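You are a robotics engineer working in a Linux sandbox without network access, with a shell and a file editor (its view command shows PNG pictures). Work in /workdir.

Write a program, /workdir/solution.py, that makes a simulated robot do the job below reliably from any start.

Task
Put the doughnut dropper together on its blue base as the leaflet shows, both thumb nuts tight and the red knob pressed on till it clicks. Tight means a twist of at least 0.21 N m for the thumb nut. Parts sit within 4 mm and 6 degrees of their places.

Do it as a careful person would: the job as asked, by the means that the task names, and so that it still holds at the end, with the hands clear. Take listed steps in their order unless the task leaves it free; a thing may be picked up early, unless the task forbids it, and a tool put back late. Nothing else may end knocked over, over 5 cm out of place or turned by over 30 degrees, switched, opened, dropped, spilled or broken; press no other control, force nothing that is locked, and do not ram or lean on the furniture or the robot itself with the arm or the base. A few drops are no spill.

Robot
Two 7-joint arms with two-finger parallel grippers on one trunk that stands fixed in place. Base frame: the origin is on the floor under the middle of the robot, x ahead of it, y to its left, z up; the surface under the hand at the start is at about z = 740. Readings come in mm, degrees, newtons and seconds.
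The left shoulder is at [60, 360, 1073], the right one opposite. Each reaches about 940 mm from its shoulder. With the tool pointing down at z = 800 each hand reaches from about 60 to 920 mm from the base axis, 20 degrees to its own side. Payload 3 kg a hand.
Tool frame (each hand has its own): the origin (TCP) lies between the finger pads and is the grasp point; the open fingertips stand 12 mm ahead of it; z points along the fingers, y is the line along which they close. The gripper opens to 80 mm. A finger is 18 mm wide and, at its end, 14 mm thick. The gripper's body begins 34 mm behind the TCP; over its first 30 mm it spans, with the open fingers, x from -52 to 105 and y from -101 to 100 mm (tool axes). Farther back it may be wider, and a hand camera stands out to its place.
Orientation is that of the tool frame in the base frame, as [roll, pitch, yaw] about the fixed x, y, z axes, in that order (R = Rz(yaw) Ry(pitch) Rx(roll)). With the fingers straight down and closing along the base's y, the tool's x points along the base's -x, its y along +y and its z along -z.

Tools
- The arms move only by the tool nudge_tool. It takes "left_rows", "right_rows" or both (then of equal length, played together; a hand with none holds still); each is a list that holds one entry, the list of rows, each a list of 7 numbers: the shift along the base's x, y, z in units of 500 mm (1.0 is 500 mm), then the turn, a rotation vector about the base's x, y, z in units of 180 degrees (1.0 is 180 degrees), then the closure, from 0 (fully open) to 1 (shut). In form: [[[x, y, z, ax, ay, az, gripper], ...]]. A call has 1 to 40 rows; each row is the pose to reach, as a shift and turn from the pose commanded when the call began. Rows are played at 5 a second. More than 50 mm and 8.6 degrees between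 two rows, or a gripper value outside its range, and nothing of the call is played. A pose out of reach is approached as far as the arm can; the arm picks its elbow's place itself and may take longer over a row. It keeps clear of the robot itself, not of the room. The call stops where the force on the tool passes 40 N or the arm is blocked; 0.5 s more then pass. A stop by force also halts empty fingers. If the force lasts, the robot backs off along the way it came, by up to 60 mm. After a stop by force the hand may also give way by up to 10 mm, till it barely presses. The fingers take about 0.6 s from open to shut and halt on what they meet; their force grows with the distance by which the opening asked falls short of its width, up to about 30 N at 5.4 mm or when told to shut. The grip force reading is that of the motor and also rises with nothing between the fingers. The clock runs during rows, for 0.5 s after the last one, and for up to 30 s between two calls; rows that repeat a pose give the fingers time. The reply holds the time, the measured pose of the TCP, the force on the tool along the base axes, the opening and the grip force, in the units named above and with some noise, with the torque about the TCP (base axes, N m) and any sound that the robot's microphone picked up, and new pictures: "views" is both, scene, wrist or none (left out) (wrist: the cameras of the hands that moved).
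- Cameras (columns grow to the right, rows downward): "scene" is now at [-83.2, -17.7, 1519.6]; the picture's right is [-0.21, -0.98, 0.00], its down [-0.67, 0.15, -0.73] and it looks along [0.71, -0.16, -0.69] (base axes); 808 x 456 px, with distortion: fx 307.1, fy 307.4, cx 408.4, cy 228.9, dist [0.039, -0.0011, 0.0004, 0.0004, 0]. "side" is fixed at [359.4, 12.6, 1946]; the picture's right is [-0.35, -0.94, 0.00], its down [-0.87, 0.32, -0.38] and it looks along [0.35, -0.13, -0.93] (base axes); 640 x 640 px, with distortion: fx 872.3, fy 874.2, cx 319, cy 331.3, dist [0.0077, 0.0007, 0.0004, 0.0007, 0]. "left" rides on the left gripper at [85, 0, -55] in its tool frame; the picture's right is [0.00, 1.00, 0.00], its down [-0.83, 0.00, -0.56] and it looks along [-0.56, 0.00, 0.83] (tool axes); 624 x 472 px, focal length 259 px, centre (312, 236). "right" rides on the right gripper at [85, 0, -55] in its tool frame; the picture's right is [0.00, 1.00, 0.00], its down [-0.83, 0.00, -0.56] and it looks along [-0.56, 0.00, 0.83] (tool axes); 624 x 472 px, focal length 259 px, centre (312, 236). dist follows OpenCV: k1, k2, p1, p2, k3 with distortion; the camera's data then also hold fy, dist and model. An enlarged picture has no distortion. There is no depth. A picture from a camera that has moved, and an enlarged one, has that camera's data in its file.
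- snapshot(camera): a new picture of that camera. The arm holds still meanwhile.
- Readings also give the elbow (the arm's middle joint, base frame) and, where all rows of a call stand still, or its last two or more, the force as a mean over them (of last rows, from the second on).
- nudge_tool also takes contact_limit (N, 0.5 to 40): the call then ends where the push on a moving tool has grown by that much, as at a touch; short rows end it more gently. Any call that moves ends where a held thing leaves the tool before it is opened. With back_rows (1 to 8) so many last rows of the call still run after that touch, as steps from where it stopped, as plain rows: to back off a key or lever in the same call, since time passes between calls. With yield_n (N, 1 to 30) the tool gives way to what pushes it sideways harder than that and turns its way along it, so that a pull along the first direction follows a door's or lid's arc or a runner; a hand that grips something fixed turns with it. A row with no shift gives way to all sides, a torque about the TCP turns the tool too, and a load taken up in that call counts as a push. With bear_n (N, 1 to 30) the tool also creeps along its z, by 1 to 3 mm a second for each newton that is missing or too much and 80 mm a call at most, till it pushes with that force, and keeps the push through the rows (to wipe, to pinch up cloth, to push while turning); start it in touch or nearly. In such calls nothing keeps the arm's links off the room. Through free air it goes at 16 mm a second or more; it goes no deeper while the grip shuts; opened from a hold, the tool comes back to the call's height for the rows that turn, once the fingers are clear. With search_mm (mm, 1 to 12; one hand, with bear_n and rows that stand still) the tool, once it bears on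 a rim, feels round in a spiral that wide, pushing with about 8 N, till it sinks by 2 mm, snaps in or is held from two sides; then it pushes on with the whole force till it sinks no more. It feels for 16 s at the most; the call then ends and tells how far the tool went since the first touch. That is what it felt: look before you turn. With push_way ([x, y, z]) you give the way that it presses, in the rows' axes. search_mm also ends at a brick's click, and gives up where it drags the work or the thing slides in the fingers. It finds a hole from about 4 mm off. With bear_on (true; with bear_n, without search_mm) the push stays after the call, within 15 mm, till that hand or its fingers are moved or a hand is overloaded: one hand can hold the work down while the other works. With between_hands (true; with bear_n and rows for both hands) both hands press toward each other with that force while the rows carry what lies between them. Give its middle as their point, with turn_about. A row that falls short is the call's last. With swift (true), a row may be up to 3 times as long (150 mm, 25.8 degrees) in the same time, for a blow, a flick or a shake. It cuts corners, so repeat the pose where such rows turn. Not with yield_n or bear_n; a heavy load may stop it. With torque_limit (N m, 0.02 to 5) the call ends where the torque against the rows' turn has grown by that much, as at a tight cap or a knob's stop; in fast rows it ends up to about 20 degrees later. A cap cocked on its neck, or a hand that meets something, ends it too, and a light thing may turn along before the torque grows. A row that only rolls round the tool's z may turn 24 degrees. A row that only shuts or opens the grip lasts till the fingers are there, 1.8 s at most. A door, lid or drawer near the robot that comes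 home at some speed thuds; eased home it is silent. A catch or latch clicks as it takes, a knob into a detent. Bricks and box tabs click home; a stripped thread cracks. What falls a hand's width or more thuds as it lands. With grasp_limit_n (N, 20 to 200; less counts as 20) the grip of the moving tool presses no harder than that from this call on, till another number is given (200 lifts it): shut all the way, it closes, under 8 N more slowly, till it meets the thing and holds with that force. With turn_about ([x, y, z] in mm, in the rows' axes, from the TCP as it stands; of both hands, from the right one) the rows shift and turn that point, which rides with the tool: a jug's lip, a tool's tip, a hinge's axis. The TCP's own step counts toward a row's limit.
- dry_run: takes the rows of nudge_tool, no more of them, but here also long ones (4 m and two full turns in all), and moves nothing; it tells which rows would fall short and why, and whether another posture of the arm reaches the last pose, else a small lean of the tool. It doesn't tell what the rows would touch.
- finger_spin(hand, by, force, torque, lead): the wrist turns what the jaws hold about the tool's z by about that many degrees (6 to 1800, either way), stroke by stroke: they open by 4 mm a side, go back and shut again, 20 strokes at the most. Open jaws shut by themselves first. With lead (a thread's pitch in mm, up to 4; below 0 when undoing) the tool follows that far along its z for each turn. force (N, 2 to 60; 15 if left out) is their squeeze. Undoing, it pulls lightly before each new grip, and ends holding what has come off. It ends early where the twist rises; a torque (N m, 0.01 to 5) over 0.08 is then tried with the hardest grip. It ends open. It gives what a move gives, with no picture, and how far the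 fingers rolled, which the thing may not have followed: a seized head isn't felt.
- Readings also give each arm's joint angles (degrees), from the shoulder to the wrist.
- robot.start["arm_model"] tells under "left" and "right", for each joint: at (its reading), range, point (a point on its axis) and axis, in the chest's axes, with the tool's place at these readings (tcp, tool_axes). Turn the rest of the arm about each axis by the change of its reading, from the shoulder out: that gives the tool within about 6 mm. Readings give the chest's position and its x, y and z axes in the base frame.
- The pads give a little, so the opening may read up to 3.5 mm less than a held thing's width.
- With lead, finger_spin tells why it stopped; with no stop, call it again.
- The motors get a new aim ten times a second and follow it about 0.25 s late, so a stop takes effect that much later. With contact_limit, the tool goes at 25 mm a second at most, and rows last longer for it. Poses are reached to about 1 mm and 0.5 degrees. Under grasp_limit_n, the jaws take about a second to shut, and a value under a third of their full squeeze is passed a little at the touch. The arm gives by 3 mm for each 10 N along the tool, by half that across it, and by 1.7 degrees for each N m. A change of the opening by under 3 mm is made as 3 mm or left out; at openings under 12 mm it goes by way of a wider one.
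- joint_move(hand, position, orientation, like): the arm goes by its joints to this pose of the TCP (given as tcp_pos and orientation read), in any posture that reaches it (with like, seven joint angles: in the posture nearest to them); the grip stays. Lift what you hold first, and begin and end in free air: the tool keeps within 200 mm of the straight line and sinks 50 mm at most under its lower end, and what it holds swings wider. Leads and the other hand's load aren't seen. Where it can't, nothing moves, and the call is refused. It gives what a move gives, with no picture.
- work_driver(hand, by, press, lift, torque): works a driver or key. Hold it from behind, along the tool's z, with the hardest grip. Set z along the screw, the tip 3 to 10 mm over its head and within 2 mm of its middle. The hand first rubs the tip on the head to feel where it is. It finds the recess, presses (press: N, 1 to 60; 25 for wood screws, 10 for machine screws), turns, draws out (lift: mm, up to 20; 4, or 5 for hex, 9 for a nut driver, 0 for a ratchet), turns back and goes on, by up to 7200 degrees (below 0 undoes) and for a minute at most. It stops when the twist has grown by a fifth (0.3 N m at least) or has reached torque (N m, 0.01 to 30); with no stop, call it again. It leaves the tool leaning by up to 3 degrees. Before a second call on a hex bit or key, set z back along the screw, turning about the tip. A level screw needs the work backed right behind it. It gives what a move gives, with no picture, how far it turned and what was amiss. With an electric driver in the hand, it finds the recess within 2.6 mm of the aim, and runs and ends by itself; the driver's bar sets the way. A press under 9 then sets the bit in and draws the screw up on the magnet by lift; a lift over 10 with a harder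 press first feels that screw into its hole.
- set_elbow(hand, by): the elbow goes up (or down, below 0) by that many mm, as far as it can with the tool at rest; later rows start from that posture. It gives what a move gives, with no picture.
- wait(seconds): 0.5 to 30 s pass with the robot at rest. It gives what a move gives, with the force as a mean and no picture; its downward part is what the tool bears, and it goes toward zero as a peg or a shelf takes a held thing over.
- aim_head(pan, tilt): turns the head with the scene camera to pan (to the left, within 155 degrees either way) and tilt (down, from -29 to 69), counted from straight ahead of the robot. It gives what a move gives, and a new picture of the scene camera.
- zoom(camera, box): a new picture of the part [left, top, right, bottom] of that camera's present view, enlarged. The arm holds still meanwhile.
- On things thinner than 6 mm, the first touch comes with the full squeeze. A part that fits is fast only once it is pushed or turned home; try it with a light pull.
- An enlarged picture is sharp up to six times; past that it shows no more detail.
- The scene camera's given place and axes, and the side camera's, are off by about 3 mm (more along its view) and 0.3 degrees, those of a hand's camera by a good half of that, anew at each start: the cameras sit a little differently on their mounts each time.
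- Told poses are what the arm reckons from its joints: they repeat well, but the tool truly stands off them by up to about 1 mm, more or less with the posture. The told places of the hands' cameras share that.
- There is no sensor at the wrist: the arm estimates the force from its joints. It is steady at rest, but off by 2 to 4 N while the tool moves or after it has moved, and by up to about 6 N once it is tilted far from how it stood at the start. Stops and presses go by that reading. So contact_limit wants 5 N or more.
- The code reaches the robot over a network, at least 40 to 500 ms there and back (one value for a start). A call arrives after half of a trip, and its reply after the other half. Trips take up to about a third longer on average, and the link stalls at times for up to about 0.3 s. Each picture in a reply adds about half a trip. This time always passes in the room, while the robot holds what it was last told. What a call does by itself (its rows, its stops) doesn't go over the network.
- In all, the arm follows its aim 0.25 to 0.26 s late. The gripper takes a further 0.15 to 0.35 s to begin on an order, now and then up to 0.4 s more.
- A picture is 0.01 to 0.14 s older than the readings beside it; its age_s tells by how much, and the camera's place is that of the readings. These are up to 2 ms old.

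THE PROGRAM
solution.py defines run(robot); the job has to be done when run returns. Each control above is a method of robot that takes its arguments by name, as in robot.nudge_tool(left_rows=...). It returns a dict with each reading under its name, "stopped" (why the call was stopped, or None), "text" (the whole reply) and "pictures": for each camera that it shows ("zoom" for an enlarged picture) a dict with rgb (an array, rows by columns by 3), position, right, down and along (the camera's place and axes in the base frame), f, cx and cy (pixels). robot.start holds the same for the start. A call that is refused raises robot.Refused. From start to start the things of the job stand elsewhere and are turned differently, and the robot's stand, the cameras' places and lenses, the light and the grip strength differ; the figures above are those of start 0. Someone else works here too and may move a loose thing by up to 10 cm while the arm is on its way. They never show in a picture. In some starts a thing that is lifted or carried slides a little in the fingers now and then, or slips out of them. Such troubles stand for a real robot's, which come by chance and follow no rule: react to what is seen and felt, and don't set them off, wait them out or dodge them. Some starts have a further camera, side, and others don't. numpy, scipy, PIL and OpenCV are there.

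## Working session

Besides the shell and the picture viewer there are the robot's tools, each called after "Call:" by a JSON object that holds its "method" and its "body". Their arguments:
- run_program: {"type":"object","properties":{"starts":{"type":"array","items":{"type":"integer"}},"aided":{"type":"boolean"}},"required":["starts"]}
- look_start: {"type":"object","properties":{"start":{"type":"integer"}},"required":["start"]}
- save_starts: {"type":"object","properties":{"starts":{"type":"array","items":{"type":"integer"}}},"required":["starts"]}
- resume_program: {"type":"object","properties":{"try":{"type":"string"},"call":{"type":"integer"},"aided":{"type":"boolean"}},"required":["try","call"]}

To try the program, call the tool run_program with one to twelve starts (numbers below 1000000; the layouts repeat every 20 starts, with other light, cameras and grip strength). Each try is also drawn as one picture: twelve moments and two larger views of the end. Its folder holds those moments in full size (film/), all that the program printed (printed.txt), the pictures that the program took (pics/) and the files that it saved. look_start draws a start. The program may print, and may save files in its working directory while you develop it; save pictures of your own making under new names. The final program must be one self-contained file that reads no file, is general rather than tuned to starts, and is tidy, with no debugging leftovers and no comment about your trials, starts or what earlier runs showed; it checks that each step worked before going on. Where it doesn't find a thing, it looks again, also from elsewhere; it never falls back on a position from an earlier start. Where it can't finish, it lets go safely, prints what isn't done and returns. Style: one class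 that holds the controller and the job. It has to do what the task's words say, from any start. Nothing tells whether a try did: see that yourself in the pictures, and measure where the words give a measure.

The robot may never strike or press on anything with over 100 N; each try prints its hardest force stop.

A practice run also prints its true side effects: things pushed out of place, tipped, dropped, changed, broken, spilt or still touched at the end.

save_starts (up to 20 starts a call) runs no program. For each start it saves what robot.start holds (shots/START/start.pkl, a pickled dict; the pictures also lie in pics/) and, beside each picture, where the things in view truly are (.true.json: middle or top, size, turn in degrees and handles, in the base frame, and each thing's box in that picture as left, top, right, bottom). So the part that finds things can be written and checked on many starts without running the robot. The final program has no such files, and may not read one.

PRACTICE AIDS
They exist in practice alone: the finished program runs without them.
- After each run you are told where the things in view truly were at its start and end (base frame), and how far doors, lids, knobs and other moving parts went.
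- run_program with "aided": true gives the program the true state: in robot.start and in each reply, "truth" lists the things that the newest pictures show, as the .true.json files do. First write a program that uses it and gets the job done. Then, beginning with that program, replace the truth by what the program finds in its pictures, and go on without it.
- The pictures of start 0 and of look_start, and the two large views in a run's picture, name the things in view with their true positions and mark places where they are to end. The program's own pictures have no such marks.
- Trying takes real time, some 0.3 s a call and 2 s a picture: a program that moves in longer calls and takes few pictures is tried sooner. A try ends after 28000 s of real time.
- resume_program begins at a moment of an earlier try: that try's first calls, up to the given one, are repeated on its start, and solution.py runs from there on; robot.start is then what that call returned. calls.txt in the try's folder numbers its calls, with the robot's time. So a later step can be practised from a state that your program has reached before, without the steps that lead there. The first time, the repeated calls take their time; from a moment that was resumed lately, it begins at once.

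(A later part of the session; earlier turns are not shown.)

```bash
cd /workdir && cat src/c_vision.py src/d_arm.py
```

```text
# --------------------------------------------------------------------------------------- vision
# A view is a picture with its camera's pose (x right, y down, z along the view) and the things
# that moved with the camera and block a part of it: the fingers and what they hold.

def camera_pose(picture):
    pose = shift(*picture["position"])
    pose[:3, :3] = np.transpose([picture["right"], picture["down"], picture["along"]])
    return pose


def make_view(picture, camera, blockers=()):
    rgb = picture["rgb"].astype(np.float32)
    tone = cv2.GaussianBlur(np.sqrt(255 * rgb), (0, 0), 0.8)
    across, down = (cv2.Sobel(tone, cv2.CV_32F, *order) / 8 for order in ((1, 0), (0, 1)))
    tensor = [(a * b).sum(2) for a, b in ((across, across), (across, down), (down, down))]
    grain = max(0.6, float(np.sqrt(np.median(tensor[0] + tensor[2]))))
    return Record(rgb=rgb, tone=tone, tensor=tensor, grain=grain, camera=camera, blockers=list(blockers), maps={},
                  f=picture["f"], centre=np.array([picture["cx"], picture["cy"]]), size=np.array(rgb.shape[1::-1]))


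def in_camera(view, points):
    return (points - view.camera[:3, 3]) @ view.camera[:3, :3]


def project(view, points):
    local = in_camera(view, points)
    return view.f * local[..., :2] / np.maximum(local[..., 2:], 1) + view.centre


def pixel_size(view, point):
    return max(in_camera(view, point)[2], 30) / view.f


def sample(image, pixels):
    return cv2.remap(image, (pixels - 0.5).astype(np.float32), None, cv2.INTER_LINEAR, borderMode=cv2.BORDER_REPLICATE)


def in_picture(view, points, margin=-4):
    pixels = project(view, points)
    return ((pixels > -margin) & (pixels < view.size + margin)).all(-1)


def hidden(points, eye, items):
    """Which of the points the things hide from the eye."""
    result = np.zeros(len(points), bool)
    ranges = length(eye - points)
    rays = (eye - points) / ranges[:, None]
    for item in pieces(items):
        offset = middle_of(item) - points
        nearest = (offset * rays).sum(1)
        chord = np.sqrt(np.maximum(item.shape.radius ** 2 - length(offset) ** 2 + nearest ** 2, 0))
        start, end = np.maximum(nearest - chord, 0.8), np.minimum(nearest + chord, ranges)
        index = np.flatnonzero((end > start) & ~result)
        if len(index):
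            steps = np.linspace(start[index], end[index], int(np.clip(item.shape.radius, 10, 90)), axis=1)
            inverse = np.linalg.inv(item.pose)
            probes = carry(inverse, points[index])[:, None] + steps[..., None] * (rays[index] @ inverse[:3, :3].T)[:, None]
            for solid in item.shape.solids:
                result[index] |= (solid.depth(probes) > 0.3).any(1)
    return result


def outline(item, view, others=(), count=300, margin=-4):
    """Points in the room on those edges of the thing that the view should show, and the edges' directions."""
    eye = view.camera[:3, 3]
    pixel = pixel_size(view, middle_of(item))
    gap = max(1.5 * pixel, 25 * min(item.shape.radius, 250 * pixel) / count)
    points, ways = [], []
    for piece in pieces([item]):
        for solid in piece.shape.solids:
            line, way = (np.vstack(column) for column in zip(*solid.edges(carry(np.linalg.inv(piece.pose), eye), gap)))
            keep = in_picture(view, carry(piece.pose, line), margin)
            for other in piece.shape.solids:
                if other is not solid:
                    keep &= other.depth(line) < -0.4
            points.append(carry(piece.pose, line[keep]))
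            ways.append(way[keep] @ piece.pose[:3, :3].T)
    points, ways = np.vstack(points), np.vstack(ways)
    keep = ~hidden(points, eye, [item, *others])
    return points[keep], ways[keep]


def image_normals(view, points, ways):
    tangents = project(view, points + 0.1 * ways) - project(view, points)
    return tangents[:, ::-1] * [-1, 1] / (length(tangents)[:, None] + 1e-9)


def edge_maps(view, slack):
    """For eight directions, one map under the other: is there a sharp edge within slack pixels?"""
    slack = int(np.clip(round(slack), 0, 12))
    if slack not in view.maps:
        xx, xy, yy = view.tensor
        strength = [np.sqrt(np.maximum(xx * np.cos(a) ** 2 + xy * np.sin(2 * a) + yy * np.sin(a) ** 2, 0))
                    for a in np.arange(8, dtype=np.float32) * np.float32(np.pi / 8)]
        disc = cv2.getStructuringElement(cv2.MORPH_ELLIPSE, (2 * slack + 1,) * 2)
        maps = []
        for k in range(8):
            edge = np.maximum(strength[k] - 1.5 * strength[k - 4] - view.grain, 0) / (strength[k] + 3 * view.grain)
            edge = cv2.GaussianBlur(cv2.dilate(edge, disc), (0, 0), 0.3 + slack / 3)
            maps.append(edge - 0.6 * cv2.blur(edge, (8 * slack + 15,) * 2))
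        view.maps[slack] = np.vstack(maps).astype(np.float32)
    return view.maps[slack]


def colour_map(view, colour):
    """How well each pixel has the colour, from 0 to 1."""
    if colour not in view.maps:
        red, green, blue = np.moveaxis(np.log(cv2.GaussianBlur(view.rgb, (0, 0), 1.2) + 6), 2, 0)
        likeness = {"blue": (blue - red) / 0.2,
                    "red": (red - green - 0.55) / 0.25,
                    "gold": np.minimum(green - blue - 0.55, 0.75 - red + green) / 0.2,
                    "black": (np.median(red) - red - 0.6) / 0.4,
                    "wood": (red - blue - 0.4) / 0.15,
                    "pale": np.minimum(0.62 - red + blue, 0.2 + red - blue) / 0.2}[colour]
        view.maps[colour] = np.clip(likeness, 0, 1).astype(np.float32)
    return view.maps[colour]


def shifted_pixels(view, points, shifts):
    local = in_camera(view, points).astype(np.float32) + (shifts @ view.camera[:3, :3]).astype(np.float32)[:, None]
    pixels = local[..., :2] * (view.f / np.maximum(local[..., 2:], 1)) + view.centre.astype(np.float32)
    return pixels, ((pixels > 1) & (pixels < view.size - 1)).all(2)


def colour_share(item, view, shifts):
    """How much of the thing has its own colour after each of the shifts."""
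    pixels, inside = shifted_pixels(view, carry(item.pose, item.shape.dots[:40]), shifts)
    return (sample(colour_map(view, item.shape.colour), pixels) * inside).sum(1) / np.maximum(inside.sum(1), 20)


def match(item, view, shifts, step, others=()):
    """How well the thing's outline lies on edges after each of the shifts, which are step apart."""
    pixel = pixel_size(view, middle_of(item))
    points, ways = outline(item, view, others, count=120, margin=abs(shifts).max() / pixel)
    if len(points) < 10:
        return np.zeros(len(shifts))
    normals = image_normals(view, points, ways)
    pixels, inside = shifted_pixels(view, points, shifts)
    pixels[..., 1] += np.round(np.arctan2(normals[:, 1], normals[:, 0]) * 8 / np.pi) % 8 * view.size[1]
    found = sample(edge_maps(view, 0.5 * step / pixel), pixels) * inside
    return found.sum(1) / np.maximum(inside.sum(1), 0.6 * inside.sum(1).max() + 1)


def edge_offsets(view, pixels, normals, reach):
    """How far along its normal the edge near each pixel lies, and how clear it is, from 0 to 1."""
    steps = spread(reach + 1.5, 0.5)
    line = pixels[:, None] + normals[:, None] * steps[:, None]
    sideways = normals[:, None, ::-1] * [-1.5, 1.5]
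    profile = sum(sample(view.tone, line + k * sideways) for k in (-1, 0, 1)) / 3
    slope = length(profile[:, 2:] - profile[:, :-2])
    before, here, after = slope[:, :-2], slope[:, 1:-1], slope[:, 2:]
    clarity = np.clip((here / view.grain - 1.5) / 3, 0, 1) * (here >= before) * (here >= after)
    steps = steps[2:-2]
    best = np.arange(len(pixels)), np.argmax(clarity * np.sqrt(here) * np.exp(-1.5 * (steps / reach) ** 2), 1)
    bend = np.minimum(before[best] - 2 * here[best] + after[best], -1e-6)
    return steps[best[1]] + np.clip(0.25 * (before[best] - after[best]) / bend, -0.5, 0.5), clarity[best]


def fit(item, views, others, freedom, reach=1.5, axes=np.eye(3), pivot=None):
    """Moves the thing's outline onto the edges of the views, which lie up to reach mm from it.

    freedom tells how far it may plausibly shift along the axes and turn about them at the pivot.
    Returns the pose, and the share of the outline that lies on an edge then (None if it is out of sight)."""
    pivot = middle_of(item) if pivot is None else pivot
    change, pose, support = np.zeros(6), item.pose, None
    for share in (1, 0.6, 0.35, 0.2, 0):
        seen, hits = [], []
        for view in views:
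            points, ways = outline(moved(item, pose), view, [*others, *view.blockers])
            if len(points) >= 12:
                pixels, normals = project(view, points), image_normals(view, points, ways)
                pixel = pixel_size(view, points.mean(0))
                near = max(1.0, 0.3 / pixel)
                span = max(2 * near, share * reach / pixel)
                offsets, clarity = edge_offsets(view, pixels, normals, span)
                targets = pixels + normals * offsets[:, None]
                seen.append((view, carry(np.linalg.inv(pose), points), targets, normals, clarity, span / 3))
                hits.append(clarity * (abs(offsets) < near))
        if not seen:
            return item.pose, None
        support = float(np.concatenate(hits).mean())
        for _ in range(4 if share else 0):
            matrix = np.diag(1 / np.maximum(freedom, 1e-3) ** 2)
            pull = -matrix @ change
            for view, own_points, targets, normals, clarity, scale in seen:
                points = carry(pose, own_points)
                local = in_camera(view, points)
                misses = ((targets - project(view, points)) * normals).sum(1)
                slopes = np.c_[normals, -(normals * local[:, :2]).sum(1) / local[:, 2]] * view.f / local[:, 2:]
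                slopes = slopes @ view.camera[:3, :3].T
                rows = np.c_[slopes @ axes, np.radians(np.cross(points - pivot, slopes)) @ axes]
                weights = clarity / (scale ** 2 + misses ** 2) / 10
                matrix = matrix + rows.T @ (rows * weights[:, None])
                pull = pull + rows.T @ (weights * misses)
            change = change + np.linalg.solve(matrix, pull)
            pose = shift(*axes @ change[:3]) @ turned(item.pose, axes @ change[3:], pivot)
    return pose, support


def track(item, views, others, shifts, step, turns=((0, 0, 0),), pivot=None):
    """The best of the shifts and turns of a thing whose pose is roughly known; small ones are preferred."""
    pivot = middle_of(item) if pivot is None else pivot
    best, best_score = item.pose, -1
    for vector in turns:
        trial = moved(item, turned(item.pose, vector, pivot))
        scores = np.mean([match(trial, view, shifts, step, [*others, *view.blockers]) for view in views], 0)
        scores = scores - 0.002 * (length(shifts) + length(np.array(vector, float)))
        if scores.max() > best_score:
            best, best_score = shift(*shifts[scores.argmax()]) @ trial.pose, scores.max()
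    return moved(item, best)


def resting_poses(shape, upright_only=False):
    """The ways in which a part can rest on a level surface, with its middle over the origin."""
    poses = []
    for angle in shape.tilts[:1 if upright_only else None]:
        lying = turn(y=angle) @ shift(*-shape.middle)
        lying = shift(z=-carry(lying, shape.skin)[:, 2].min()) @ lying
        if angle % 180:
            headings = np.arange(0, 180 if len(shape.symmetries) == 48 else 360, 15 if shape.radius < 50 else 7.5)
        else:
            headings = [0] if shape.is_round else np.arange(0, 180, 4)
        poses += [turn(z=heading) @ lying for heading in headings]
    return poses


def search(item, view, places, step, poses):
    """The likeliest poses of a thing that rests in one of the given ways at one of the places."""
    found = []
    tile = 0.2 * length(places.mean(0) - view.camera[:3, 3])
    tiles = np.unique(np.floor(places[:, :2] / tile), axis=0, return_inverse=True)[1].ravel()
    for index in range(tiles.max() + 1):
        centre = places[tiles == index].mean(0)
        shifts = places[tiles == index] - centre
        for pose in poses:
            trial = moved(item, shift(*centre) @ pose)
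            colours = colour_share(trial, view, shifts)
            likely = np.flatnonzero(colours > 0.15)
            if len(likely):
                scores = match(trial, view, shifts[likely], step) + 0.15 * np.minimum(colours[likely], 0.7)
                found.append((scores.max(), shift(*shifts[likely[scores.argmax()]]) @ trial.pose))
    return [pose for _, pose in sorted(found, key=lambda entry: -entry[0])]


# ------------------------------------------------------------------------------------------ arm

def arm_model(start, hand):
    """An arm's joints in the room's frame."""
    told = start["arm_model"][hand]
    chest = shift(*start["chest position"])
    chest[:3, :3] = np.transpose(start["chest axes"])
    tool = shift(*told["tcp"])
    tool[:3, :3] = Rotation.from_matrix(np.transpose(told["tool_axes"])).as_matrix()
    axes = np.array(told["axis"]) @ chest[:3, :3].T
    return Record(at=np.array(told["at"]), limits=np.array(told["range"]), points=carry(chest, told["point"]),
                  axes=axes / length(axes)[:, None], tool=chest @ tool)


def forward(arm, joints):
    """The tool's poses, and the joints' points and axes, for rows of joint angles."""
    frames = np.tile(np.eye(4), (len(joints), 1, 1))
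    points, axes = [], []
    for point, axis, angles in zip(arm.points, arm.axes, np.radians(joints - arm.at).T):
        points.append(carry(frames, point))
        axes.append(frames[:, :3, :3] @ axis)
        hinge = np.tile(np.eye(4), (len(joints), 1, 1))
        hinge[:, :3, :3] = Rotation.from_rotvec(angles[:, None] * axis).as_matrix()
        hinge[:, :3, 3] = point - hinge[:, :3, :3] @ point
        frames = frames @ hinge
    return frames @ arm.tool, np.stack(points, 1), np.stack(axes, 1)


def posture(arm, goals):
    """Elbow-up postures for tool poses: the joint angles, how far each falls short, how awkward it is,
    and points along the middle of the arm."""
    low, high = arm.limits[:, 0] + 14.0, arm.limits[:, 1] - 14.0
    low[2:6], high[2], high[4] = (0, 42, -115, 15), 0, 115
    reach = goals[:, :3, 3] - arm.points[0]
    bearing = np.degrees(np.arctan2(reach[:, 1], reach[:, 0]))
    joints = np.tile([0, 30, 0, 90, 0, 60, 0.0], (len(goals), 1))
    joints[:, 0] = bearing
    joints[:, 6] = bearing - np.degrees(np.arctan2(goals[:, 1, 1], goals[:, 0, 1])) + 90
    middle = (low[6] + high[6]) / 2
    step = np.zeros_like(joints)
    for _ in range(25):
        joints = joints + np.degrees(step * np.minimum(1, 0.4 / (abs(step).max(1, keepdims=True) + 1e-9)))
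        joints[:, 6] = (joints[:, 6] - middle + 180) % 360 + middle - 180
        joints[:, :6] = np.clip(joints[:, :6], low[:6], high[:6])
        tools, points, axes = forward(arm, joints)
        twist = Rotation.from_matrix(goals[:, :3, :3] @ tools[:, :3, :3].transpose(0, 2, 1)).as_rotvec()
        error = np.c_[goals[:, :3, 3] - tools[:, :3, 3], 400 * twist]
        slopes = np.concatenate([np.cross(axes, tools[:, None, :3, 3] - points), 400 * axes], 2)
        urge = (slopes @ error[..., None])[..., 0]
        slopes[:, :6][(((joints <= low) & (urge <= 0)) | ((joints >= high) & (urge >= 0)))[:, :6]] = 0
        step = np.linalg.solve(slopes @ slopes.transpose(0, 2, 1) + 200 * np.eye(7), slopes @ error[..., None])[..., 0]
    spare = np.minimum(joints - low, high - joints)[:, 3:]
    strain = (np.maximum(1 - spare / 25, 0) ** 2).sum(1) + abs(joints[:, 6] - middle / 2) / 600
    strain[spare[:, 3] < 0] = np.inf
    wrist, elbow = points[:, 4], points[:, 3]
    line = [carry(goals, (0, 0, -back)) for back in (140, 180, 220)] + list(np.linspace(wrist, elbow, 8))
    return Record(joints=joints, short=length(error), strain=strain, line=np.stack(line, 1))


def within_reach(arm, goals):
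    """The poses, each drawn toward the shoulder as far as it needs to be reached."""
    goals = goals.copy()
    for _ in range(4):
        short = posture(arm, goals).short
        if short.max() < 1:
            break
        inward = (arm.points[0] - goals[:, :3, 3]) * [1, 1, 0]
        goals[:, :3, 3] += inward * (np.where(short < 1, 0, 1.2 * short + 1) / length(inward))[:, None]
    return goals


# ------------------------------------------------------------------------------------ clearance

MAP_CORNER, MAP_SIZE = np.array([200, -800]), np.array([1000, 1600])


def height_map(items, board, table):
    """The highest point over each square millimetre."""
    top = np.full(MAP_SIZE, table, np.float32)
    if board is not None:
        corners = carry(board.pose, board.shape.dots)[:, :2] - MAP_CORNER
        cv2.fillConvexPoly(top, cv2.convexHull(corners[:, ::-1].astype(np.int32)), float(board.pose[2, 3]))
    for item in pieces(items):
        points = carry(item.pose, item.shape.skin)
        np.maximum.at(top, map_cells(points), points[:, 2].astype(np.float32))
    return {0: top}


def map_cells(points):
    cells = np.clip(points[..., :2] - MAP_CORNER, 0, MAP_SIZE - 1).astype(int)
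    return cells[..., 0], cells[..., 1]


def lift_needed(terrain, points, margin):
    """How far each set of points must rise to be above everything within margin mm of it sideways."""
    if margin not in terrain:
        form = cv2.MORPH_ELLIPSE if margin < 15 else cv2.MORPH_RECT
        terrain[margin] = cv2.dilate(terrain[0], cv2.getStructuringElement(form, (2 * margin + 1,) * 2))
    return (terrain[margin][map_cells(points)] - points[..., 2]).max(-1)
```

```bash
cd /workdir && cat src/e_job.py | head -330
```

```text
# ------------------------------------------------------------------------------------------ job

ATTEMPTS = 8
SEEN = 0.5            # share of a thing's outline that must lie on edges for it to count as seen
BACK = shift(z=-25)   # the last stretch to a grip goes along the fingers
HOVER = 35            # height over its entry at which a part is lined up with its seat
TWIST = 0.3           # N m asked of the wrist for a tight nut


def without(items, item):
    return [other for other in items if other is not item]


def box_around(points, margin):
    return lattice(*zip(points.min(0) - margin, points.max(0) + margin))


class Assembler:
    """Controls the robot and does the job. Whatever goes wrong in a step raises RuntimeError."""

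    def __init__(self, robot):
        self.robot = robot
        self.readings = dict(robot.start)
        self.cameras = dict(robot.start["pictures"])
        self.arms = {hand: arm_model(robot.start, hand) for hand in HANDS}
        self.mounts = {hand: CAMERA_MOUNT for hand in HANDS}
        self.closure = {hand: 0.0 for hand in HANDS}
        self.head_error = np.zeros(3)
        self.table = TABLE_HEIGHT
        self.board = thing(BOARD, None)
        self.base = thing(BASE, None)
        self.loose = [thing(step.shape, None) for step in LEAFLET]
        self.holders = []
        self.held = None

    # ---- the robot

    def call(self, control, **arguments):
        try:
            reply = getattr(self.robot, control)(**arguments)
        except self.robot.Refused as refusal:
            raise RuntimeError(f"{control} was refused: {refusal}") from refusal
        self.readings.update(reply)
        return reply

    def tool(self, hand):
        pose = shift(*self.readings[hand + "_tcp_pos"])
        pose[:3, :3] = Rotation.from_euler("xyz", self.readings[hand + "_orientation"], degrees=True).as_matrix()
        return pose

    def opening(self, hand):
        return self.readings[hand + "_opening"]

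    def holding(self, hand):
        return self.held is not None and self.held.hand == hand

    def move(self, hand, poses, pace=30, settle=2, **options):
        """Moves the tool through the poses, pace mm to a row. Tells whether a touch ended the move."""
        path = [self.tool(hand)]
        for goal in poses:
            start = path[-1]
            way, vector = goal[:3, 3] - start[:3, 3], turn_between(start, goal)
            count = int(max(length(way) / pace, length(vector) / 8)) + 1
            path += [shift(*way * k / count) @ turned(start, vector * k / count, start[:3, 3]) for k in range(1, count + 1)]
        path += path[-1:] * settle
        size = 20 if length(np.array([turn_between(path[0], pose) for pose in path])).max() > 80 else 40
        for first in range(0, len(path) - 1, size):
            origin = path[first]
            rows = [np.r_[(pose - origin)[:3, 3] / 500, turn_between(origin, pose) / 180, self.closure[hand]].tolist()
                    for pose in path[first + 1:first + 1 + size]]
            stopped = self.call("nudge_tool", **{hand + "_rows": [rows]}, **options)["stopped"]
            if self.holding(hand) and (self.opening(hand) < 1 or "left the tool" in str(stopped)):
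                self.held.part.pose, self.held = None, None
                raise RuntimeError("it slipped out of the fingers")
            if stopped and options:
                return True
            if stopped:
                raise RuntimeError(f"the arm was {stopped}")
        if not options and length((self.tool(hand) - path[-1])[:3, 3]) > 8:
            raise RuntimeError("the arm fell short")
        return False

    def set_fingers(self, hand, opening):
        self.closure[hand] = 1 - min(opening, 80) / 80
        self.move(hand, [])

    def go_exactly(self, hand, goal):
        for _ in range(3):
            self.move(hand, [goal], pace=12)
            if length((self.tool(hand) - goal)[:2, 3]) < 0.35:
                break

    def feel(self, hand, goal, near, limit=7):
        """Goes gently toward the goal, and tells whether it came that near. An earlier touch is tried again."""
        for attempt in range(4):
            before = self.tool(hand)
            touched = self.move(hand, [goal], pace=5, settle=0, contact_limit=limit)
            if not touched or length((self.tool(hand) - goal)[:3, 3]) < near:
                return True
            if attempt and length((self.tool(hand) - before)[:3, 3]) < 1:
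                break
        return False

    def picture(self, camera, points):
        """A view from a camera, enlarged to the part that shows the points."""
        told = self.cameras[camera]
        size = np.array(told["rgb"].shape[1::-1])
        pose = camera_pose(told) if camera == "scene" else self.tool(camera) @ self.mounts[camera]
        whole = Record(camera=pose, f=told["f"], centre=np.array([told["cx"], told["cy"]]))
        pixels = np.clip(project(whole, points), 0, size)
        half = size / 2 * np.clip((np.ptp(pixels, axis=0) / size).max(), 1 / 6, 1)
        middle = np.clip((pixels.min(0) + pixels.max(0)) / 2, half, size - half)
        box = np.round(np.r_[middle - half, middle + half]).astype(int).tolist()
        zoom = self.call("zoom", camera=camera, box=box)["pictures"]["zoom"]
        if camera == "scene":
            return make_view(zoom, shift(*-self.head_error) @ camera_pose(zoom))
        enlarged = np.eye(4)
        enlarged[:3, :3] = camera_pose(zoom)[:3, :3] @ CAMERA_MOUNT[:3, :3].T
        enlarged[:3, 3] = self.tool(camera)[:3, 3]
        return make_view(zoom, enlarged @ self.mounts[camera], [thing(fingers(self.opening(camera)), self.tool(camera))])

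    def picture_of(self, camera, item, margin):
        points = np.vstack([carry(piece.pose, piece.shape.dots) for piece in pieces([item])])
        return self.picture(camera, (points[::4, None] + margin * np.r_[np.eye(3), -np.eye(3)]).reshape(-1, 3))

    def calibrate(self, hand):
        """Finds how the camera sits on the hand, from where it sees the finger pads."""
        self.set_fingers(hand, 80)
        pads = thing(pad_edges(self.opening(hand)), self.tool(hand))
        dots = pads.shape.dots
        views = [self.picture(hand, carry(pads.pose, box_around(dots[dots[:, 1] * side > 0], 8))) for side in (-1, 1)]
        for view in views:
            view.blockers = []
        axes, eye = pads.pose[:3, :3], views[0].camera[:3, 3]
        guess = track(pads, views, [], lattice(*[spread(3.5, 0.7)] * 3) @ axes.T, 0.7)
        pose, support = fit(guess, views, [], [1.5] * 3 + [0.12] * 3, reach=1, axes=axes, pivot=eye)
        if not support or support < SEEN:
            raise RuntimeError(f"the {hand} camera doesn't show its finger pads clearly")
        self.mounts[hand] = np.linalg.inv(pose) @ pads.pose @ self.mounts[hand]

    # ---- getting about

    def scene(self, but=None):
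        """The things whose places are known."""
        items = [self.base, *self.loose, *self.holders]
        return [item for item in without(items, but) if item.pose is not None and not (self.held and item is self.held.part)]

    def terrain(self, but=None):
        return height_map(self.scene(but), self.board if self.board.pose is not None else None, self.table)

    def zone(self):
        """The hands keep to the space over the board and before the shoulders; walls may stand beyond."""
        points = np.vstack([arm.points[0] + [[-400, -130, 0], [800, 130, 0]] for arm in self.arms.values()])
        if self.board.pose is not None:
            points[:, 0] = np.minimum(points[:, 0], 0)
            points = np.vstack([points, box_around(carry(self.board.pose, BOARD.skin), 38)])
        return points[:, :2].min(0), points[:, :2].max(0)

    def overreach(self, points, margin=0):
        """The level shifts that bring each set of points into the zone."""
        low, high = self.zone()
        return (np.maximum(low + margin - points[..., :2].min(-2), 0)
                + np.minimum(high - margin - points[..., :2].max(-2), 0))

    def bulk(self, hand):
        """Points on all that moves with the tool."""
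        widest = max(self.opening(hand), 80 * (1 - self.closure[hand]))
        load = [carry(self.held.pose, self.held.part.shape.dots)] if self.holding(hand) else []
        return np.vstack([BODY.skin, fingers(widest).dots, *load])

    def headroom(self, hand, poses, terrain):
        """How far the tool must rise from each pose to be well clear of everything."""
        return np.maximum(lift_needed(terrain, carry(poses, self.bulk(hand)), 12) + 15, 0)

    def allowed(self, hand, poses):
        """The poses, drawn into the zone and into reach."""
        poses = poses.copy()
        poses[:, :2, 3] += self.overreach(carry(poses, self.bulk(hand)))
        return within_reach(self.arms[hand], poses)

    def travel(self, hand, goal):
        """Takes the tool to the goal: straight up, over whatever is in the way, and straight down."""
        arm, terrain = self.arms[hand], self.terrain()
        ends = np.array([self.tool(hand), goal])
        joints = posture(arm, ends).joints
        count = int(max(length((ends[1] - ends[0])[:3, 3]) / 28, abs(joints[1] - joints[0]).max() / 7)) + 2
        path = forward(arm, np.linspace(*joints, count))[0]
        path[[0, -1]] = ends
        path[:, :3, 3] = np.linspace(*ends[:, :3, 3], count)
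        for _ in range(3):
            heights = path[:, 2, 3] + self.headroom(hand, path, terrain)
            heights[1:-1] = np.max([heights[:-2], heights[1:-1], heights[2:]], 0)
            path[:, 2, 3] = np.minimum(np.maximum.accumulate(heights), np.maximum.accumulate(heights[::-1])[::-1])
            path = self.allowed(hand, path)
        corners = [pose for pose in (path[0],) if pose[2, 3] > ends[0, 2, 3] + 5] * 2
        self.move(hand, [*corners, *path[1:], *[path[-1], goal] * bool(length((path[-1] - goal)[:3, 3]) > 0.1)])

    def park(self, hand):
        """Takes a hand out of the way and out of the head's view of the board."""
        shoulder = self.arms[hand].points[0]
        goal = shift(shoulder[0] + 380, shoulder[1], self.table + 230) @ DOWN
        if length((self.tool(hand) - goal)[:3, 3]) > 20:
            self.travel(hand, goal)

    def use(self, hand):
        self.park(*without(HANDS, hand))

    def stand_over(self, hand, grip, distance=65):
        """Brings the hand to where its camera has a good view of what it would grip at that tool pose."""
        pose = grip @ shift(z=-distance)
        pose[2, 3] += self.headroom(hand, pose, self.terrain())
        self.travel(hand, self.allowed(hand, pose[None])[0])

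    def stand_to_see(self, item, hands, distance, unlike=None):
        """Brings one of the hands to a clear view of a thing, and tells which. With unlike, the view
        differs from that one."""
        target, terrain = middle_of(item), self.terrain()
        points = carry(item.pose, item.shape.dots[:60])
        turns = [turn(z=yaw) @ turn(y=lean) @ DOWN for yaw in range(0, 360, 30) for lean in (20, 0, -20)]
        poses = np.array([shift(*target) @ pose @ CAMERA_MOUNT @ shift(z=-distance) @ np.linalg.inv(CAMERA_MOUNT)
                          for pose in [pose @ shift(*-CAMERA_MOUNT[:3, 3]) for pose in turns]])
        best = Record(cost=np.inf)
        for hand in hands:
            lifts = self.headroom(hand, poses, terrain)
            trials = poses + lifts[:, None, None] * (shift(z=1) - np.eye(4))
            arm = posture(self.arms[hand], trials)
            eyes = carry(trials, CAMERA_MOUNT[:3, 3])
            costs = arm.strain + lifts / 100 + tilt(trials @ DOWN) / 100 + 0.3 * (hand != hands[0])
            costs += length(self.overreach(carry(trials, BODY.skin))) + length(self.overreach(arm.line, 60))
            if unlike is not None:
                costs += 3 * np.maximum(1 - length(eyes - unlike.camera[:3, 3]) / (0.8 * distance), 0)
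            for index in np.flatnonzero((arm.short < 1) & (costs < 5)):
                cost = costs[index] + 4 * hidden(points, eyes[index], self.scene(item)).mean()
                if cost < best.cost:
                    best = Record(cost=cost, hand=hand, pose=trials[index])
        if best.cost == np.inf:
            raise RuntimeError(f"no hand can get a view of the {item.shape.name}")
        self.use(best.hand)
        self.travel(best.hand, best.pose)
        return best.hand

    # ---- finding things

    def floor(self, places):
        """The places, each at the height of the table, the board or the base's plate under it."""
        places = np.c_[places[:, :2], np.full(len(places), float(self.table))]
        for item, half, top in ((self.board, (160, 360), 0), (self.base, (55, 105), PLATE_TOP)):
            if item.pose is not None:
                inside = (abs(carry(np.linalg.inv(item.pose), places)[:, :2]) < half).all(1)
                places[inside, 2] = item.pose[2, 3] + top
        return places

    def area(self, step, margin=120):
        """Places all over the board and around it."""
        low, high = box_around(carry(self.board.pose, BOARD.skin), margin)[[0, -1]]
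        return lattice(np.arange(low[0], high[0], step), np.arange(low[1], high[1], step))

    def best_fit(self, item, views, candidates, sway=0.0, reach=3):
        """Fits a thing from each candidate pose and takes the best; tells whether that one is truly seen."""
        best, others = Record(support=SEEN, pose=None), self.scene(item)
        for candidate in candidates:
            spin = 0 if item.shape.is_round and tilt(candidate) % 180 < 1 else 4
            pose, support = fit(moved(item, candidate), views, others, [5, 5, 0.3 + sway / 2, sway, sway, spin], reach)
            if support and support > best.support:
                best = Record(support=support, pose=pose)
        if best.pose is not None:
            item.pose = best.pose
        return best.pose is not None

    def seek(self, part, view, places, step, upright_only=False):
        """Searches a view for a part that rests at one of the places."""
        places = self.floor(places)
        places = places[in_picture(view, places)]
        for other in self.scene(part):
            if other.shape is part.shape:
                places = places[length(places[:, :2] - middle_of(other)[:2]) > 14]
        poses = resting_poses(part.shape, upright_only)
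        if part.shape.holder and part.shape.holder.skin[:, 2].min() < 0:
            raised = [shift(z=-part.shape.holder.skin[:, 2].min()) @ pose for pose in poses]
            poses = raised if upright_only else raised + poses
        return len(places) > 0 and self.best_fit(part, [view], search(part, view, places, step, poses)[:5])

    def still_there(self, item, view, span):
        """Follows a thing that has moved by up to span mm; tells whether it is seen."""
        step = max(1.0, 1.5 * pixel_size(view, middle_of(item)))
        turns = [(0, 0, angle) for angle in ([0] if item.shape.is_round else spread(6, 2))]
        guess = track(item, [view], self.scene(item), lattice(spread(span, step), spread(span, step), [0]), step, turns)
        return self.best_fit(item, [view], [guess.pose], reach=1.5 * step)

    def find_base(self):
        """Finds the base and the board from the head, which turns to other sides if it must."""
        places = lattice(np.arange(350, 1050, 5.0), np.arange(-650, 650, 5.0), [self.table + BOARD_THICKNESS])
        pan, slope = self.readings["head pan, tilt"]
        for aim in (None, (0, 45), (pan - 35, slope), (pan + 35, slope)):
            if aim:
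                self.cameras["scene"] = self.call("aim_head", pan=aim[0], tilt=aim[1])["pictures"]["scene"]
            view = self.picture("scene", box_around(places, 0))
            if self.best_fit(self.base, [view], search(self.base, view, places, 5, resting_poses(BASE))[:4], reach=5):
                break
        else:
            raise RuntimeError("the blue base is nowhere to be seen")
        if self.board.pose is None:
            places = self.base.pose[:3, 3] + lattice(spread(200, 7), spread(250, 7), [0])
            candidates = search(self.board, view, places, 7, [turn(z=angle) for angle in spread(45, 1.5)])
            if not self.best_fit(self.board, [view], candidates[:3], reach=8):
                raise RuntimeError("the board can't be made out")

    def measure_base(self):
        """Measures the base, height and all, from two sides, and sets the head's view right by it."""
        before, views = self.base.pose, []
        for _ in range(2):
            hand = self.stand_to_see(self.base, HANDS if not views else [hand], 250, *views)
            views.append(self.picture_of(hand, self.base, 25))
        shifts = lattice(spread(24, 2), spread(24, 2), spread(12, 2))
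        guess = track(self.base, views, self.scene(self.base), shifts, 2, [(0, 0, a) for a in spread(3, 1.5)])
        pose, support = fit(guess, views, self.scene(self.base), [5, 5, 5, 0, 0, 3], reach=2)
        if not support or support < SEEN:
            raise RuntimeError("the hand doesn't see the base where the head did")
        error = (before - pose)[:3, 3]
        for item in self.scene() + [self.board]:
            item.pose = shift(*-error) @ item.pose
        self.base.pose = pose
        self.head_error += error
        self.table -= error[2]

    def survey(self):
        """Looks over the board from the head: follows what has moved and searches for what is missing."""
        for hand in HANDS:
```

```bash
cd /workdir && cat src/e_job.py | tail -n +331
```

```text
            self.park(hand)
        if self.base.pose is None:
            self.find_base()
        view = self.picture("scene", box_around(carry(self.board.pose, BOARD.skin), 50))
        if not self.still_there(self.base, view, 12):
            self.find_base()
        for part in self.loose:
            if part.pose is not None and not self.still_there(part, view, 8):
                part.pose = None
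        for upright_only in (True, False):
            for part in sorted(self.loose, key=lambda part: -part.shape.radius):
                if part.pose is None:
                    self.seek(part, view, self.area(3), 3, upright_only)

    def note_holders(self):
        """The parts come on pegs, rests and in cups, which stay in the way afterwards."""
        self.holders = [thing(part.shape.holder, part.pose) for part in self.loose
                        if part.shape.holder and part.pose is not None and tilt(part.pose) < 1]

    def follow_base(self, hand):
        """Measures the base and what is built on it again, from where the hand is."""
        view = self.hand_picture(hand, self.base, 15)
        if not self.still_there(self.base, view, 10):
            raise RuntimeError("the base isn't where it was")
        return view

    def hand_picture(self, hand, item, margin):
        view = self.picture_of(hand, item, margin)
        if self.holding(hand) and item is not self.held.part:
            view.blockers.append(thing(self.held.part.shape, self.tool(hand) @ self.held.pose))
        return view

    def follow_held(self):
        """Looks how the part now sits between the fingers."""
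        hand, part = self.held.hand, self.held.part
        tool = self.tool(hand)
        part.pose = tool @ self.held.pose
        view, axes, pivot = self.picture_of(hand, part, 10), tool[:3, :3], tool[:3, 3]
        shifts = lattice(spread(10, 1), [0], spread(10, 1)) @ axes.T
        guess = track(part, [view], self.scene(), shifts, 1, [angle * axes[:, 1] for angle in spread(16, 2)], pivot)
        pose, support = fit(guess, [view], self.scene(), [3, 0.7, 3, 2, 4, 2], 1.5, axes, pivot)
        if not support or support < 0.8 * SEEN:
            raise RuntimeError("it doesn't sit in the fingers as it was taken")
        self.held.pose = np.linalg.inv(tool) @ pose

    # ---- choosing grips

    def ways(self, shape, pose, terrain, grips, rise=45, lifts=(0,)):
        """For each hand and grip, the least awkward way of holding a part at a pose, with room to rise from there.

        The part may be turned by its symmetries, and held higher by one of the lifts. Returns the costs, and the
        part's poses, with a row for each hand."""
        level = pose[:3, :3].T @ UP
        if shape.is_round and abs(level[2]) < 0.999:
            pose = pose @ turn(z=np.degrees(np.arctan2(level[1], level[0])))
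        parts = pose @ shape.symmetries
        tools = parts @ np.array([grip.pose for grip in grips])[:, None]
        leans = tilt(tools @ DOWN)
        which, spin = np.nonzero(leans < 66)
        tools, leans = tools[which, spin], leans[which, spin]
        own = height_map([thing(shape, pose)], None, 0)
        openings = np.array([grip.opening for grip in grips])[which]
        tips = np.array([{opening: fingers(opening).dots for opening in set(openings)}[opening] for opening in openings[:1]])
        tips = tips[0] + np.sign(tips[0]) * [0, 0.5, 0] * (openings - openings[0])[:, None, None] if len(which) else None
        costs = np.full((len(HANDS), len(grips)), np.inf)
        poses = np.zeros((len(HANDS), len(grips), 4, 4))
        if tips is None:
            return costs, poses
        body, back_body = carry(tools, BODY.skin), carry(tools @ BACK, BODY.skin)
        tips, back_tips = carry(tools, tips), carry(tools @ BACK, tips)
        free = (lift_needed(own, body, 3) < -2) & (lift_needed(own, back_tips, 2) < 0)
        free &= length(self.overreach(np.concatenate([body, back_body], 1))) == 0
        tight, roomy = (np.max([lift_needed(terrain, body, wide) + wide, lift_needed(terrain, back_body, wide) + wide,
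                                lift_needed(terrain, tips, narrow) + 0.5, lift_needed(terrain, back_tips, narrow)], 0)
                        for wide, narrow in ((4, 2), (12, 6)))
        for lift in lifts:
            index = np.flatnonzero(free & (tight < lift))
            for row, hand in enumerate(HANDS if len(index) else ()):
                low = posture(self.arms[hand], shift(z=lift) @ tools[index])
                high = posture(self.arms[hand], shift(z=max(lift, rise)) @ tools[index])
                cost = (np.maximum(low.strain, high.strain) + (leans[index] / 30) ** 2 + 0.7 * (roomy[index] > lift)
                        + 1.5 * bool(lift) + lift / 30)
                cost[(np.maximum(low.short, high.short) > 1) | (lift_needed(terrain, low.line, 55) > -55)
                     | (length(self.overreach(low.line, 55)) > 0)] = np.inf
                for k in np.argsort(cost):
                    if cost[k] < costs[row, which[index[k]]]:
                        costs[row, which[index[k]]] = cost[k]
                        poses[row, which[index[k]]] = shift(z=lift) @ parts[spin[index[k]]]
        return costs, poses

    def seat_pose(self, step):
        pose = self.base.pose @ shift(0, step.y, step.height)
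        if step.host:
            host = self.rider(step.host)
            pose[:2, 3] = carry(self.base.pose @ host.pose, UP * host.shape.skin[:, 2].max())[:2]
        return pose

    def rider(self, shape):
        return next(rider for rider in self.base.riders if rider.shape is shape)

    def free_spots(self, part, count):
        """Roomy places on the board, or on the table just before it, that are near to both arms."""
        bare = height_map([], self.board, self.table)[0]
        taken = cv2.dilate((self.terrain(part)[0] > bare).astype(np.uint8), np.ones((5, 5), np.uint8))
        room = cv2.distanceTransform(1 - taken, cv2.DIST_L2, 3)
        width = length(part.shape.skin[:, :2]).max()
        local = np.vstack([lattice(spread(150 - width, 15), spread(330 - width, 15), [0]),
                           lattice([-200 - width], spread(300, 15), [0])])
        places = carry(self.board.pose, local)
        far = np.max([length((places - arm.points[0])[:, :2]) for arm in self.arms.values()], 0)
        merit = np.minimum(room[map_cells(places)], width + 110) - 0.4 * np.maximum(far - 700, 0) - 25 * (local[:, 0] < -160)
        merit[room[map_cells(places)] < width + 20] = -np.inf
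        spots = []
        while len(spots) < count and merit.max() > -np.inf:
            spots.append(places[merit.argmax()])
            merit[length(places - spots[-1]) < 90] = -np.inf
        return self.floor(np.array(spots).reshape(-1, 3))

    def plan(self, part, step):
        """Chooses the hand and the grip that bring a part to its seat, or else to a better place to take it from."""
        shape, terrain = part.shape, self.terrain(part)
        extra = np.array([grip.cost for grip in shape.grips])
        takes, starts = self.ways(shape, part.pose, terrain, shape.grips)
        puts, ends = self.ways(shape, self.seat_pose(step), terrain, shape.grips, step.entry - step.height + HOVER,
                               (0, step.slack / 2, step.slack))

        def choice(costs, goals, final, more=0):
            index = np.unravel_index(costs.argmin(), costs.shape)
            return Record(cost=costs[index] + more, hand=HANDS[index[0]], grip=shape.grips[index[1]],
                          start=starts[index], end=goals[index], final=final)

        best = choice(takes + puts + extra, ends, True)
        if best.cost > 7:
            for spot in self.free_spots(part, 4):
                for rest in resting_poses(shape, True)[::15]:
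                    costs, poses = self.ways(shape, shift(*spot) @ rest, terrain, shape.grips)
                    option = choice(takes + costs + extra, poses, False, 1 + (costs + puts + extra).min())
                    best = min(best, option, key=lambda entry: entry.cost)
        if best.cost == np.inf:
            raise RuntimeError("there is no way to take it from where it is")
        return best

    # ---- handling

    def take(self, part, step):
        """Picks a part up; returns the plan by which it was taken."""
        plan = self.plan(part, step)
        for _ in range(3):
            hand = plan.hand
            self.use(hand)
            self.closure[hand] = 0.0
            self.stand_over(hand, plan.start @ plan.grip.pose)
            if not self.still_there(part, self.picture_of(hand, part, 22), 16):
                part.pose = None
                raise RuntimeError("it isn't where it was")
            plan = self.plan(part, step)
            if plan.hand == hand:
                break
        hand, goal = plan.hand, plan.start @ plan.grip.pose
        self.closure[hand] = 1 - plan.grip.opening / 80
        self.reach_for(hand, goal)
        self.set_fingers(hand, 0)
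        if not -4.5 < self.opening(hand) - plan.grip.width < 2.5 or self.opening(hand) < 1:
            self.let_go(hand, plan.grip.opening)
            raise RuntimeError("the fingers didn't close on it as they should")
        inside = np.linalg.inv(self.tool(hand)) @ plan.start
        inside[1, 3] = np.linalg.inv(plan.grip.pose)[1, 3]
        self.held = Record(hand=hand, part=part, pose=inside, grip=plan.grip)
        self.move(hand, [shift(z=45) @ self.tool(hand)], pace=15, settle=0)
        return plan

    def reach_for(self, hand, goal):
        """Brings the open fingers gently around what they are to grip."""
        near = goal @ BACK
        self.travel(hand, shift(z=self.headroom(hand, near, self.terrain())) @ near)
        if not (self.feel(hand, near, 2) and self.feel(hand, goal, 2.5)):
            self.move(hand, [self.tool(hand) @ BACK], pace=12)
            raise RuntimeError("something is in the hand's way")

    def let_go(self, hand, opening):
        self.held = None
        self.set_fingers(hand, opening)
        self.move(hand, [self.tool(hand) @ BACK], pace=12, settle=0)

    def tool_for(self, pose):
        """The tool's pose that puts the held part at a pose."""
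        return pose @ np.linalg.inv(self.held.pose)

    def set_down(self, pose):
        """Stands the held part on a free spot."""
        hand, part = self.held.hand, self.held.part
        self.travel(hand, self.tool_for(shift(z=25) @ pose))
        self.follow_held()
        self.move(hand, [self.tool_for(shift(z=10) @ pose)], pace=12)
        if not self.move(hand, [self.tool_for(shift(z=-8) @ pose)], pace=3, settle=0, contact_limit=6):
            raise RuntimeError("there is nothing to stand it on")
        part.pose = shift(z=pose[2, 3] - (self.tool(hand) @ self.held.pose)[2, 3]) @ self.tool(hand) @ self.held.pose
        part.pose[:3, :3] = pose[:3, :3]
        self.let_go(hand, self.held.grip.opening)

    def line_up(self, step):
        """Measures the held part and its seat from close by."""
        hand = self.held.hand
        self.follow_held()
        wide = self.follow_base(hand)
        mouth = carry(self.seat_pose(step), UP * (step.entry - step.height))
        if step.y or step.host is PLUNGER:
            view = self.picture(hand, box_around(mouth[None], 14))
            view.blockers = wide.blockers
            self.base.pose = fit(self.base, [view], self.scene(self.base), [0.7, 0.7, 0.2, 0, 0, 0], reach=1, pivot=mouth)[0]

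    def insert(self, step, end):
        """Lowers the held part into its seat; end is its planned pose at the moment of letting go."""
        hand, part = self.held.hand, self.held.part
        lift = end[2, 3] - self.seat_pose(step)[2, 3] + (end[:3, :3] @ part.shape.middle - part.shape.middle)[2]
        spin = np.linalg.inv(shift(z=lift) @ self.seat_pose(step)) @ end

        def tool_at(height):
            return self.tool_for(shift(z=height - step.height) @ self.seat_pose(step) @ spin)

        self.travel(hand, tool_at(step.entry + HOVER))
        for attempt in range(4):
            self.line_up(step)
            self.go_exactly(hand, tool_at(step.entry + 4))
            if self.feel(hand, tool_at(step.height + lift - (0 if lift > 0.5 else 3)), 5):
                break
            self.move(hand, [shift(z=(tool_at(step.entry + HOVER) - self.tool(hand))[2, 3]) @ self.tool(hand)], pace=15)
        else:
            raise RuntimeError("it doesn't go into its place")
        part.pose = self.seat_pose(step) @ spin
        clicked = step.shape is KNOB and self.press(hand)
        self.let_go(hand, min(self.held.grip.opening, self.opening(hand) + 14))
        return clicked

    def press(self, hand):
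        """Presses down till the knob clicks; tells whether it did."""
        for limit in (16, 24, 32):
            self.move(hand, [shift(z=-14) @ self.tool(hand)], pace=2, settle=0, contact_limit=limit)
            if "snap" in self.readings["text"] or "click" in self.readings["text"]:
                return True
        return False

    def confirm(self, hand, part, step):
        """Looks whether a part that was let go sits in its place, and if so counts it as part of the base."""
        self.closure[hand] = 0.0
        self.stand_over(hand, self.tool(hand), 45)
        view, others, seat_pose = self.picture_of(hand, part, 12), self.scene(part), self.seat_pose(step)
        guess = track(part, [view], others, lattice(spread(2, 1), spread(2, 1), np.arange(-2, 12.0)), 1)
        pose, support = fit(guess, [view], others, [1, 1, 1, 1, 1, 2])
        if not support or support < 0.8 * SEEN:
            part.pose = None
            raise RuntimeError("it isn't to be seen in its place")
        off = carry(pose, part.shape.middle) - carry(seat_pose, part.shape.middle)
        crooked = length(turn_between(part.pose, pose))
        part.pose = pose
        if length(off) > 3 or crooked > 4:
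            raise RuntimeError("it doesn't sit right")
        self.loose = without(self.loose, part)
        self.base.riders.append(thing(part.shape, np.linalg.inv(self.base.pose) @ pose))

    def tighten(self, step):
        """Runs the nut on this step's post down its thread and tightens it."""
        nut = self.base.riders[-1]
        grips = [grip for grip in NUT.grips if grip.cost == 0]
        self.base.riders.pop()
        costs, poses = self.ways(NUT, self.base.pose @ shift(0, step.y, nut.pose[2, 3] if nut.pose[2, 2] > 0 else nut.pose[2, 3] - 16), self.terrain(), grips)
        self.base.riders.append(nut)
        if costs.min() == np.inf:
            raise RuntimeError("no hand can turn the nut there")
        hand = HANDS[costs.argmin()]
        self.use(hand)
        self.closure[hand] = 1 - grips[0].opening / 80
        self.reach_for(hand, poses[costs.argmin(), 0] @ grips[0].pose)
        for _ in range(8):
            if self.call("finger_spin", hand=hand, by=1800, lead=THREAD_PITCH, torque=TWIST)["stopped"]:
                break
        self.let_go(hand, 50)
        nut.pose = shift(0, step.y, NUT_SEATED)

    # ---- the job

    def mount(self, step):
        """Does one step of the leaflet."""
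        parts = [part for part in self.loose if part.shape is step.shape and part.pose is not None]
        if not parts:
            raise RuntimeError("it is nowhere to be seen")
        part = min(parts, key=lambda part: length(middle_of(part) - self.seat_pose(step)[:3, 3]))
        for _ in range(4):
            plan = self.take(part, step)
            if plan.final:
                self.insert(step, plan.end)
                self.confirm(plan.hand, part, step)
                if step.shape is NUT:
                    self.tighten(step)
                return
            self.set_down(plan.end)
        raise RuntimeError("it can't be brought to its place")

    def prepare(self):
        for hand in HANDS:
            self.calibrate(hand)
        self.survey()
        self.measure_base()
        self.note_holders()

    def persist(self, name, action):
        for _ in range(ATTEMPTS):
            try:
                return action()
            except RuntimeError as trouble:
                print(f"{name}: {trouble}")
                if self.held:
                    raise
                self.survey()
        raise RuntimeError(name)

    def run(self):
        self.prepare()
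        for step in LEAFLET:
            self.persist(step.shape.name, lambda: self.mount(step))
        for hand in HANDS:
            self.park(hand)


def run(robot):
    Assembler(robot).run()
```

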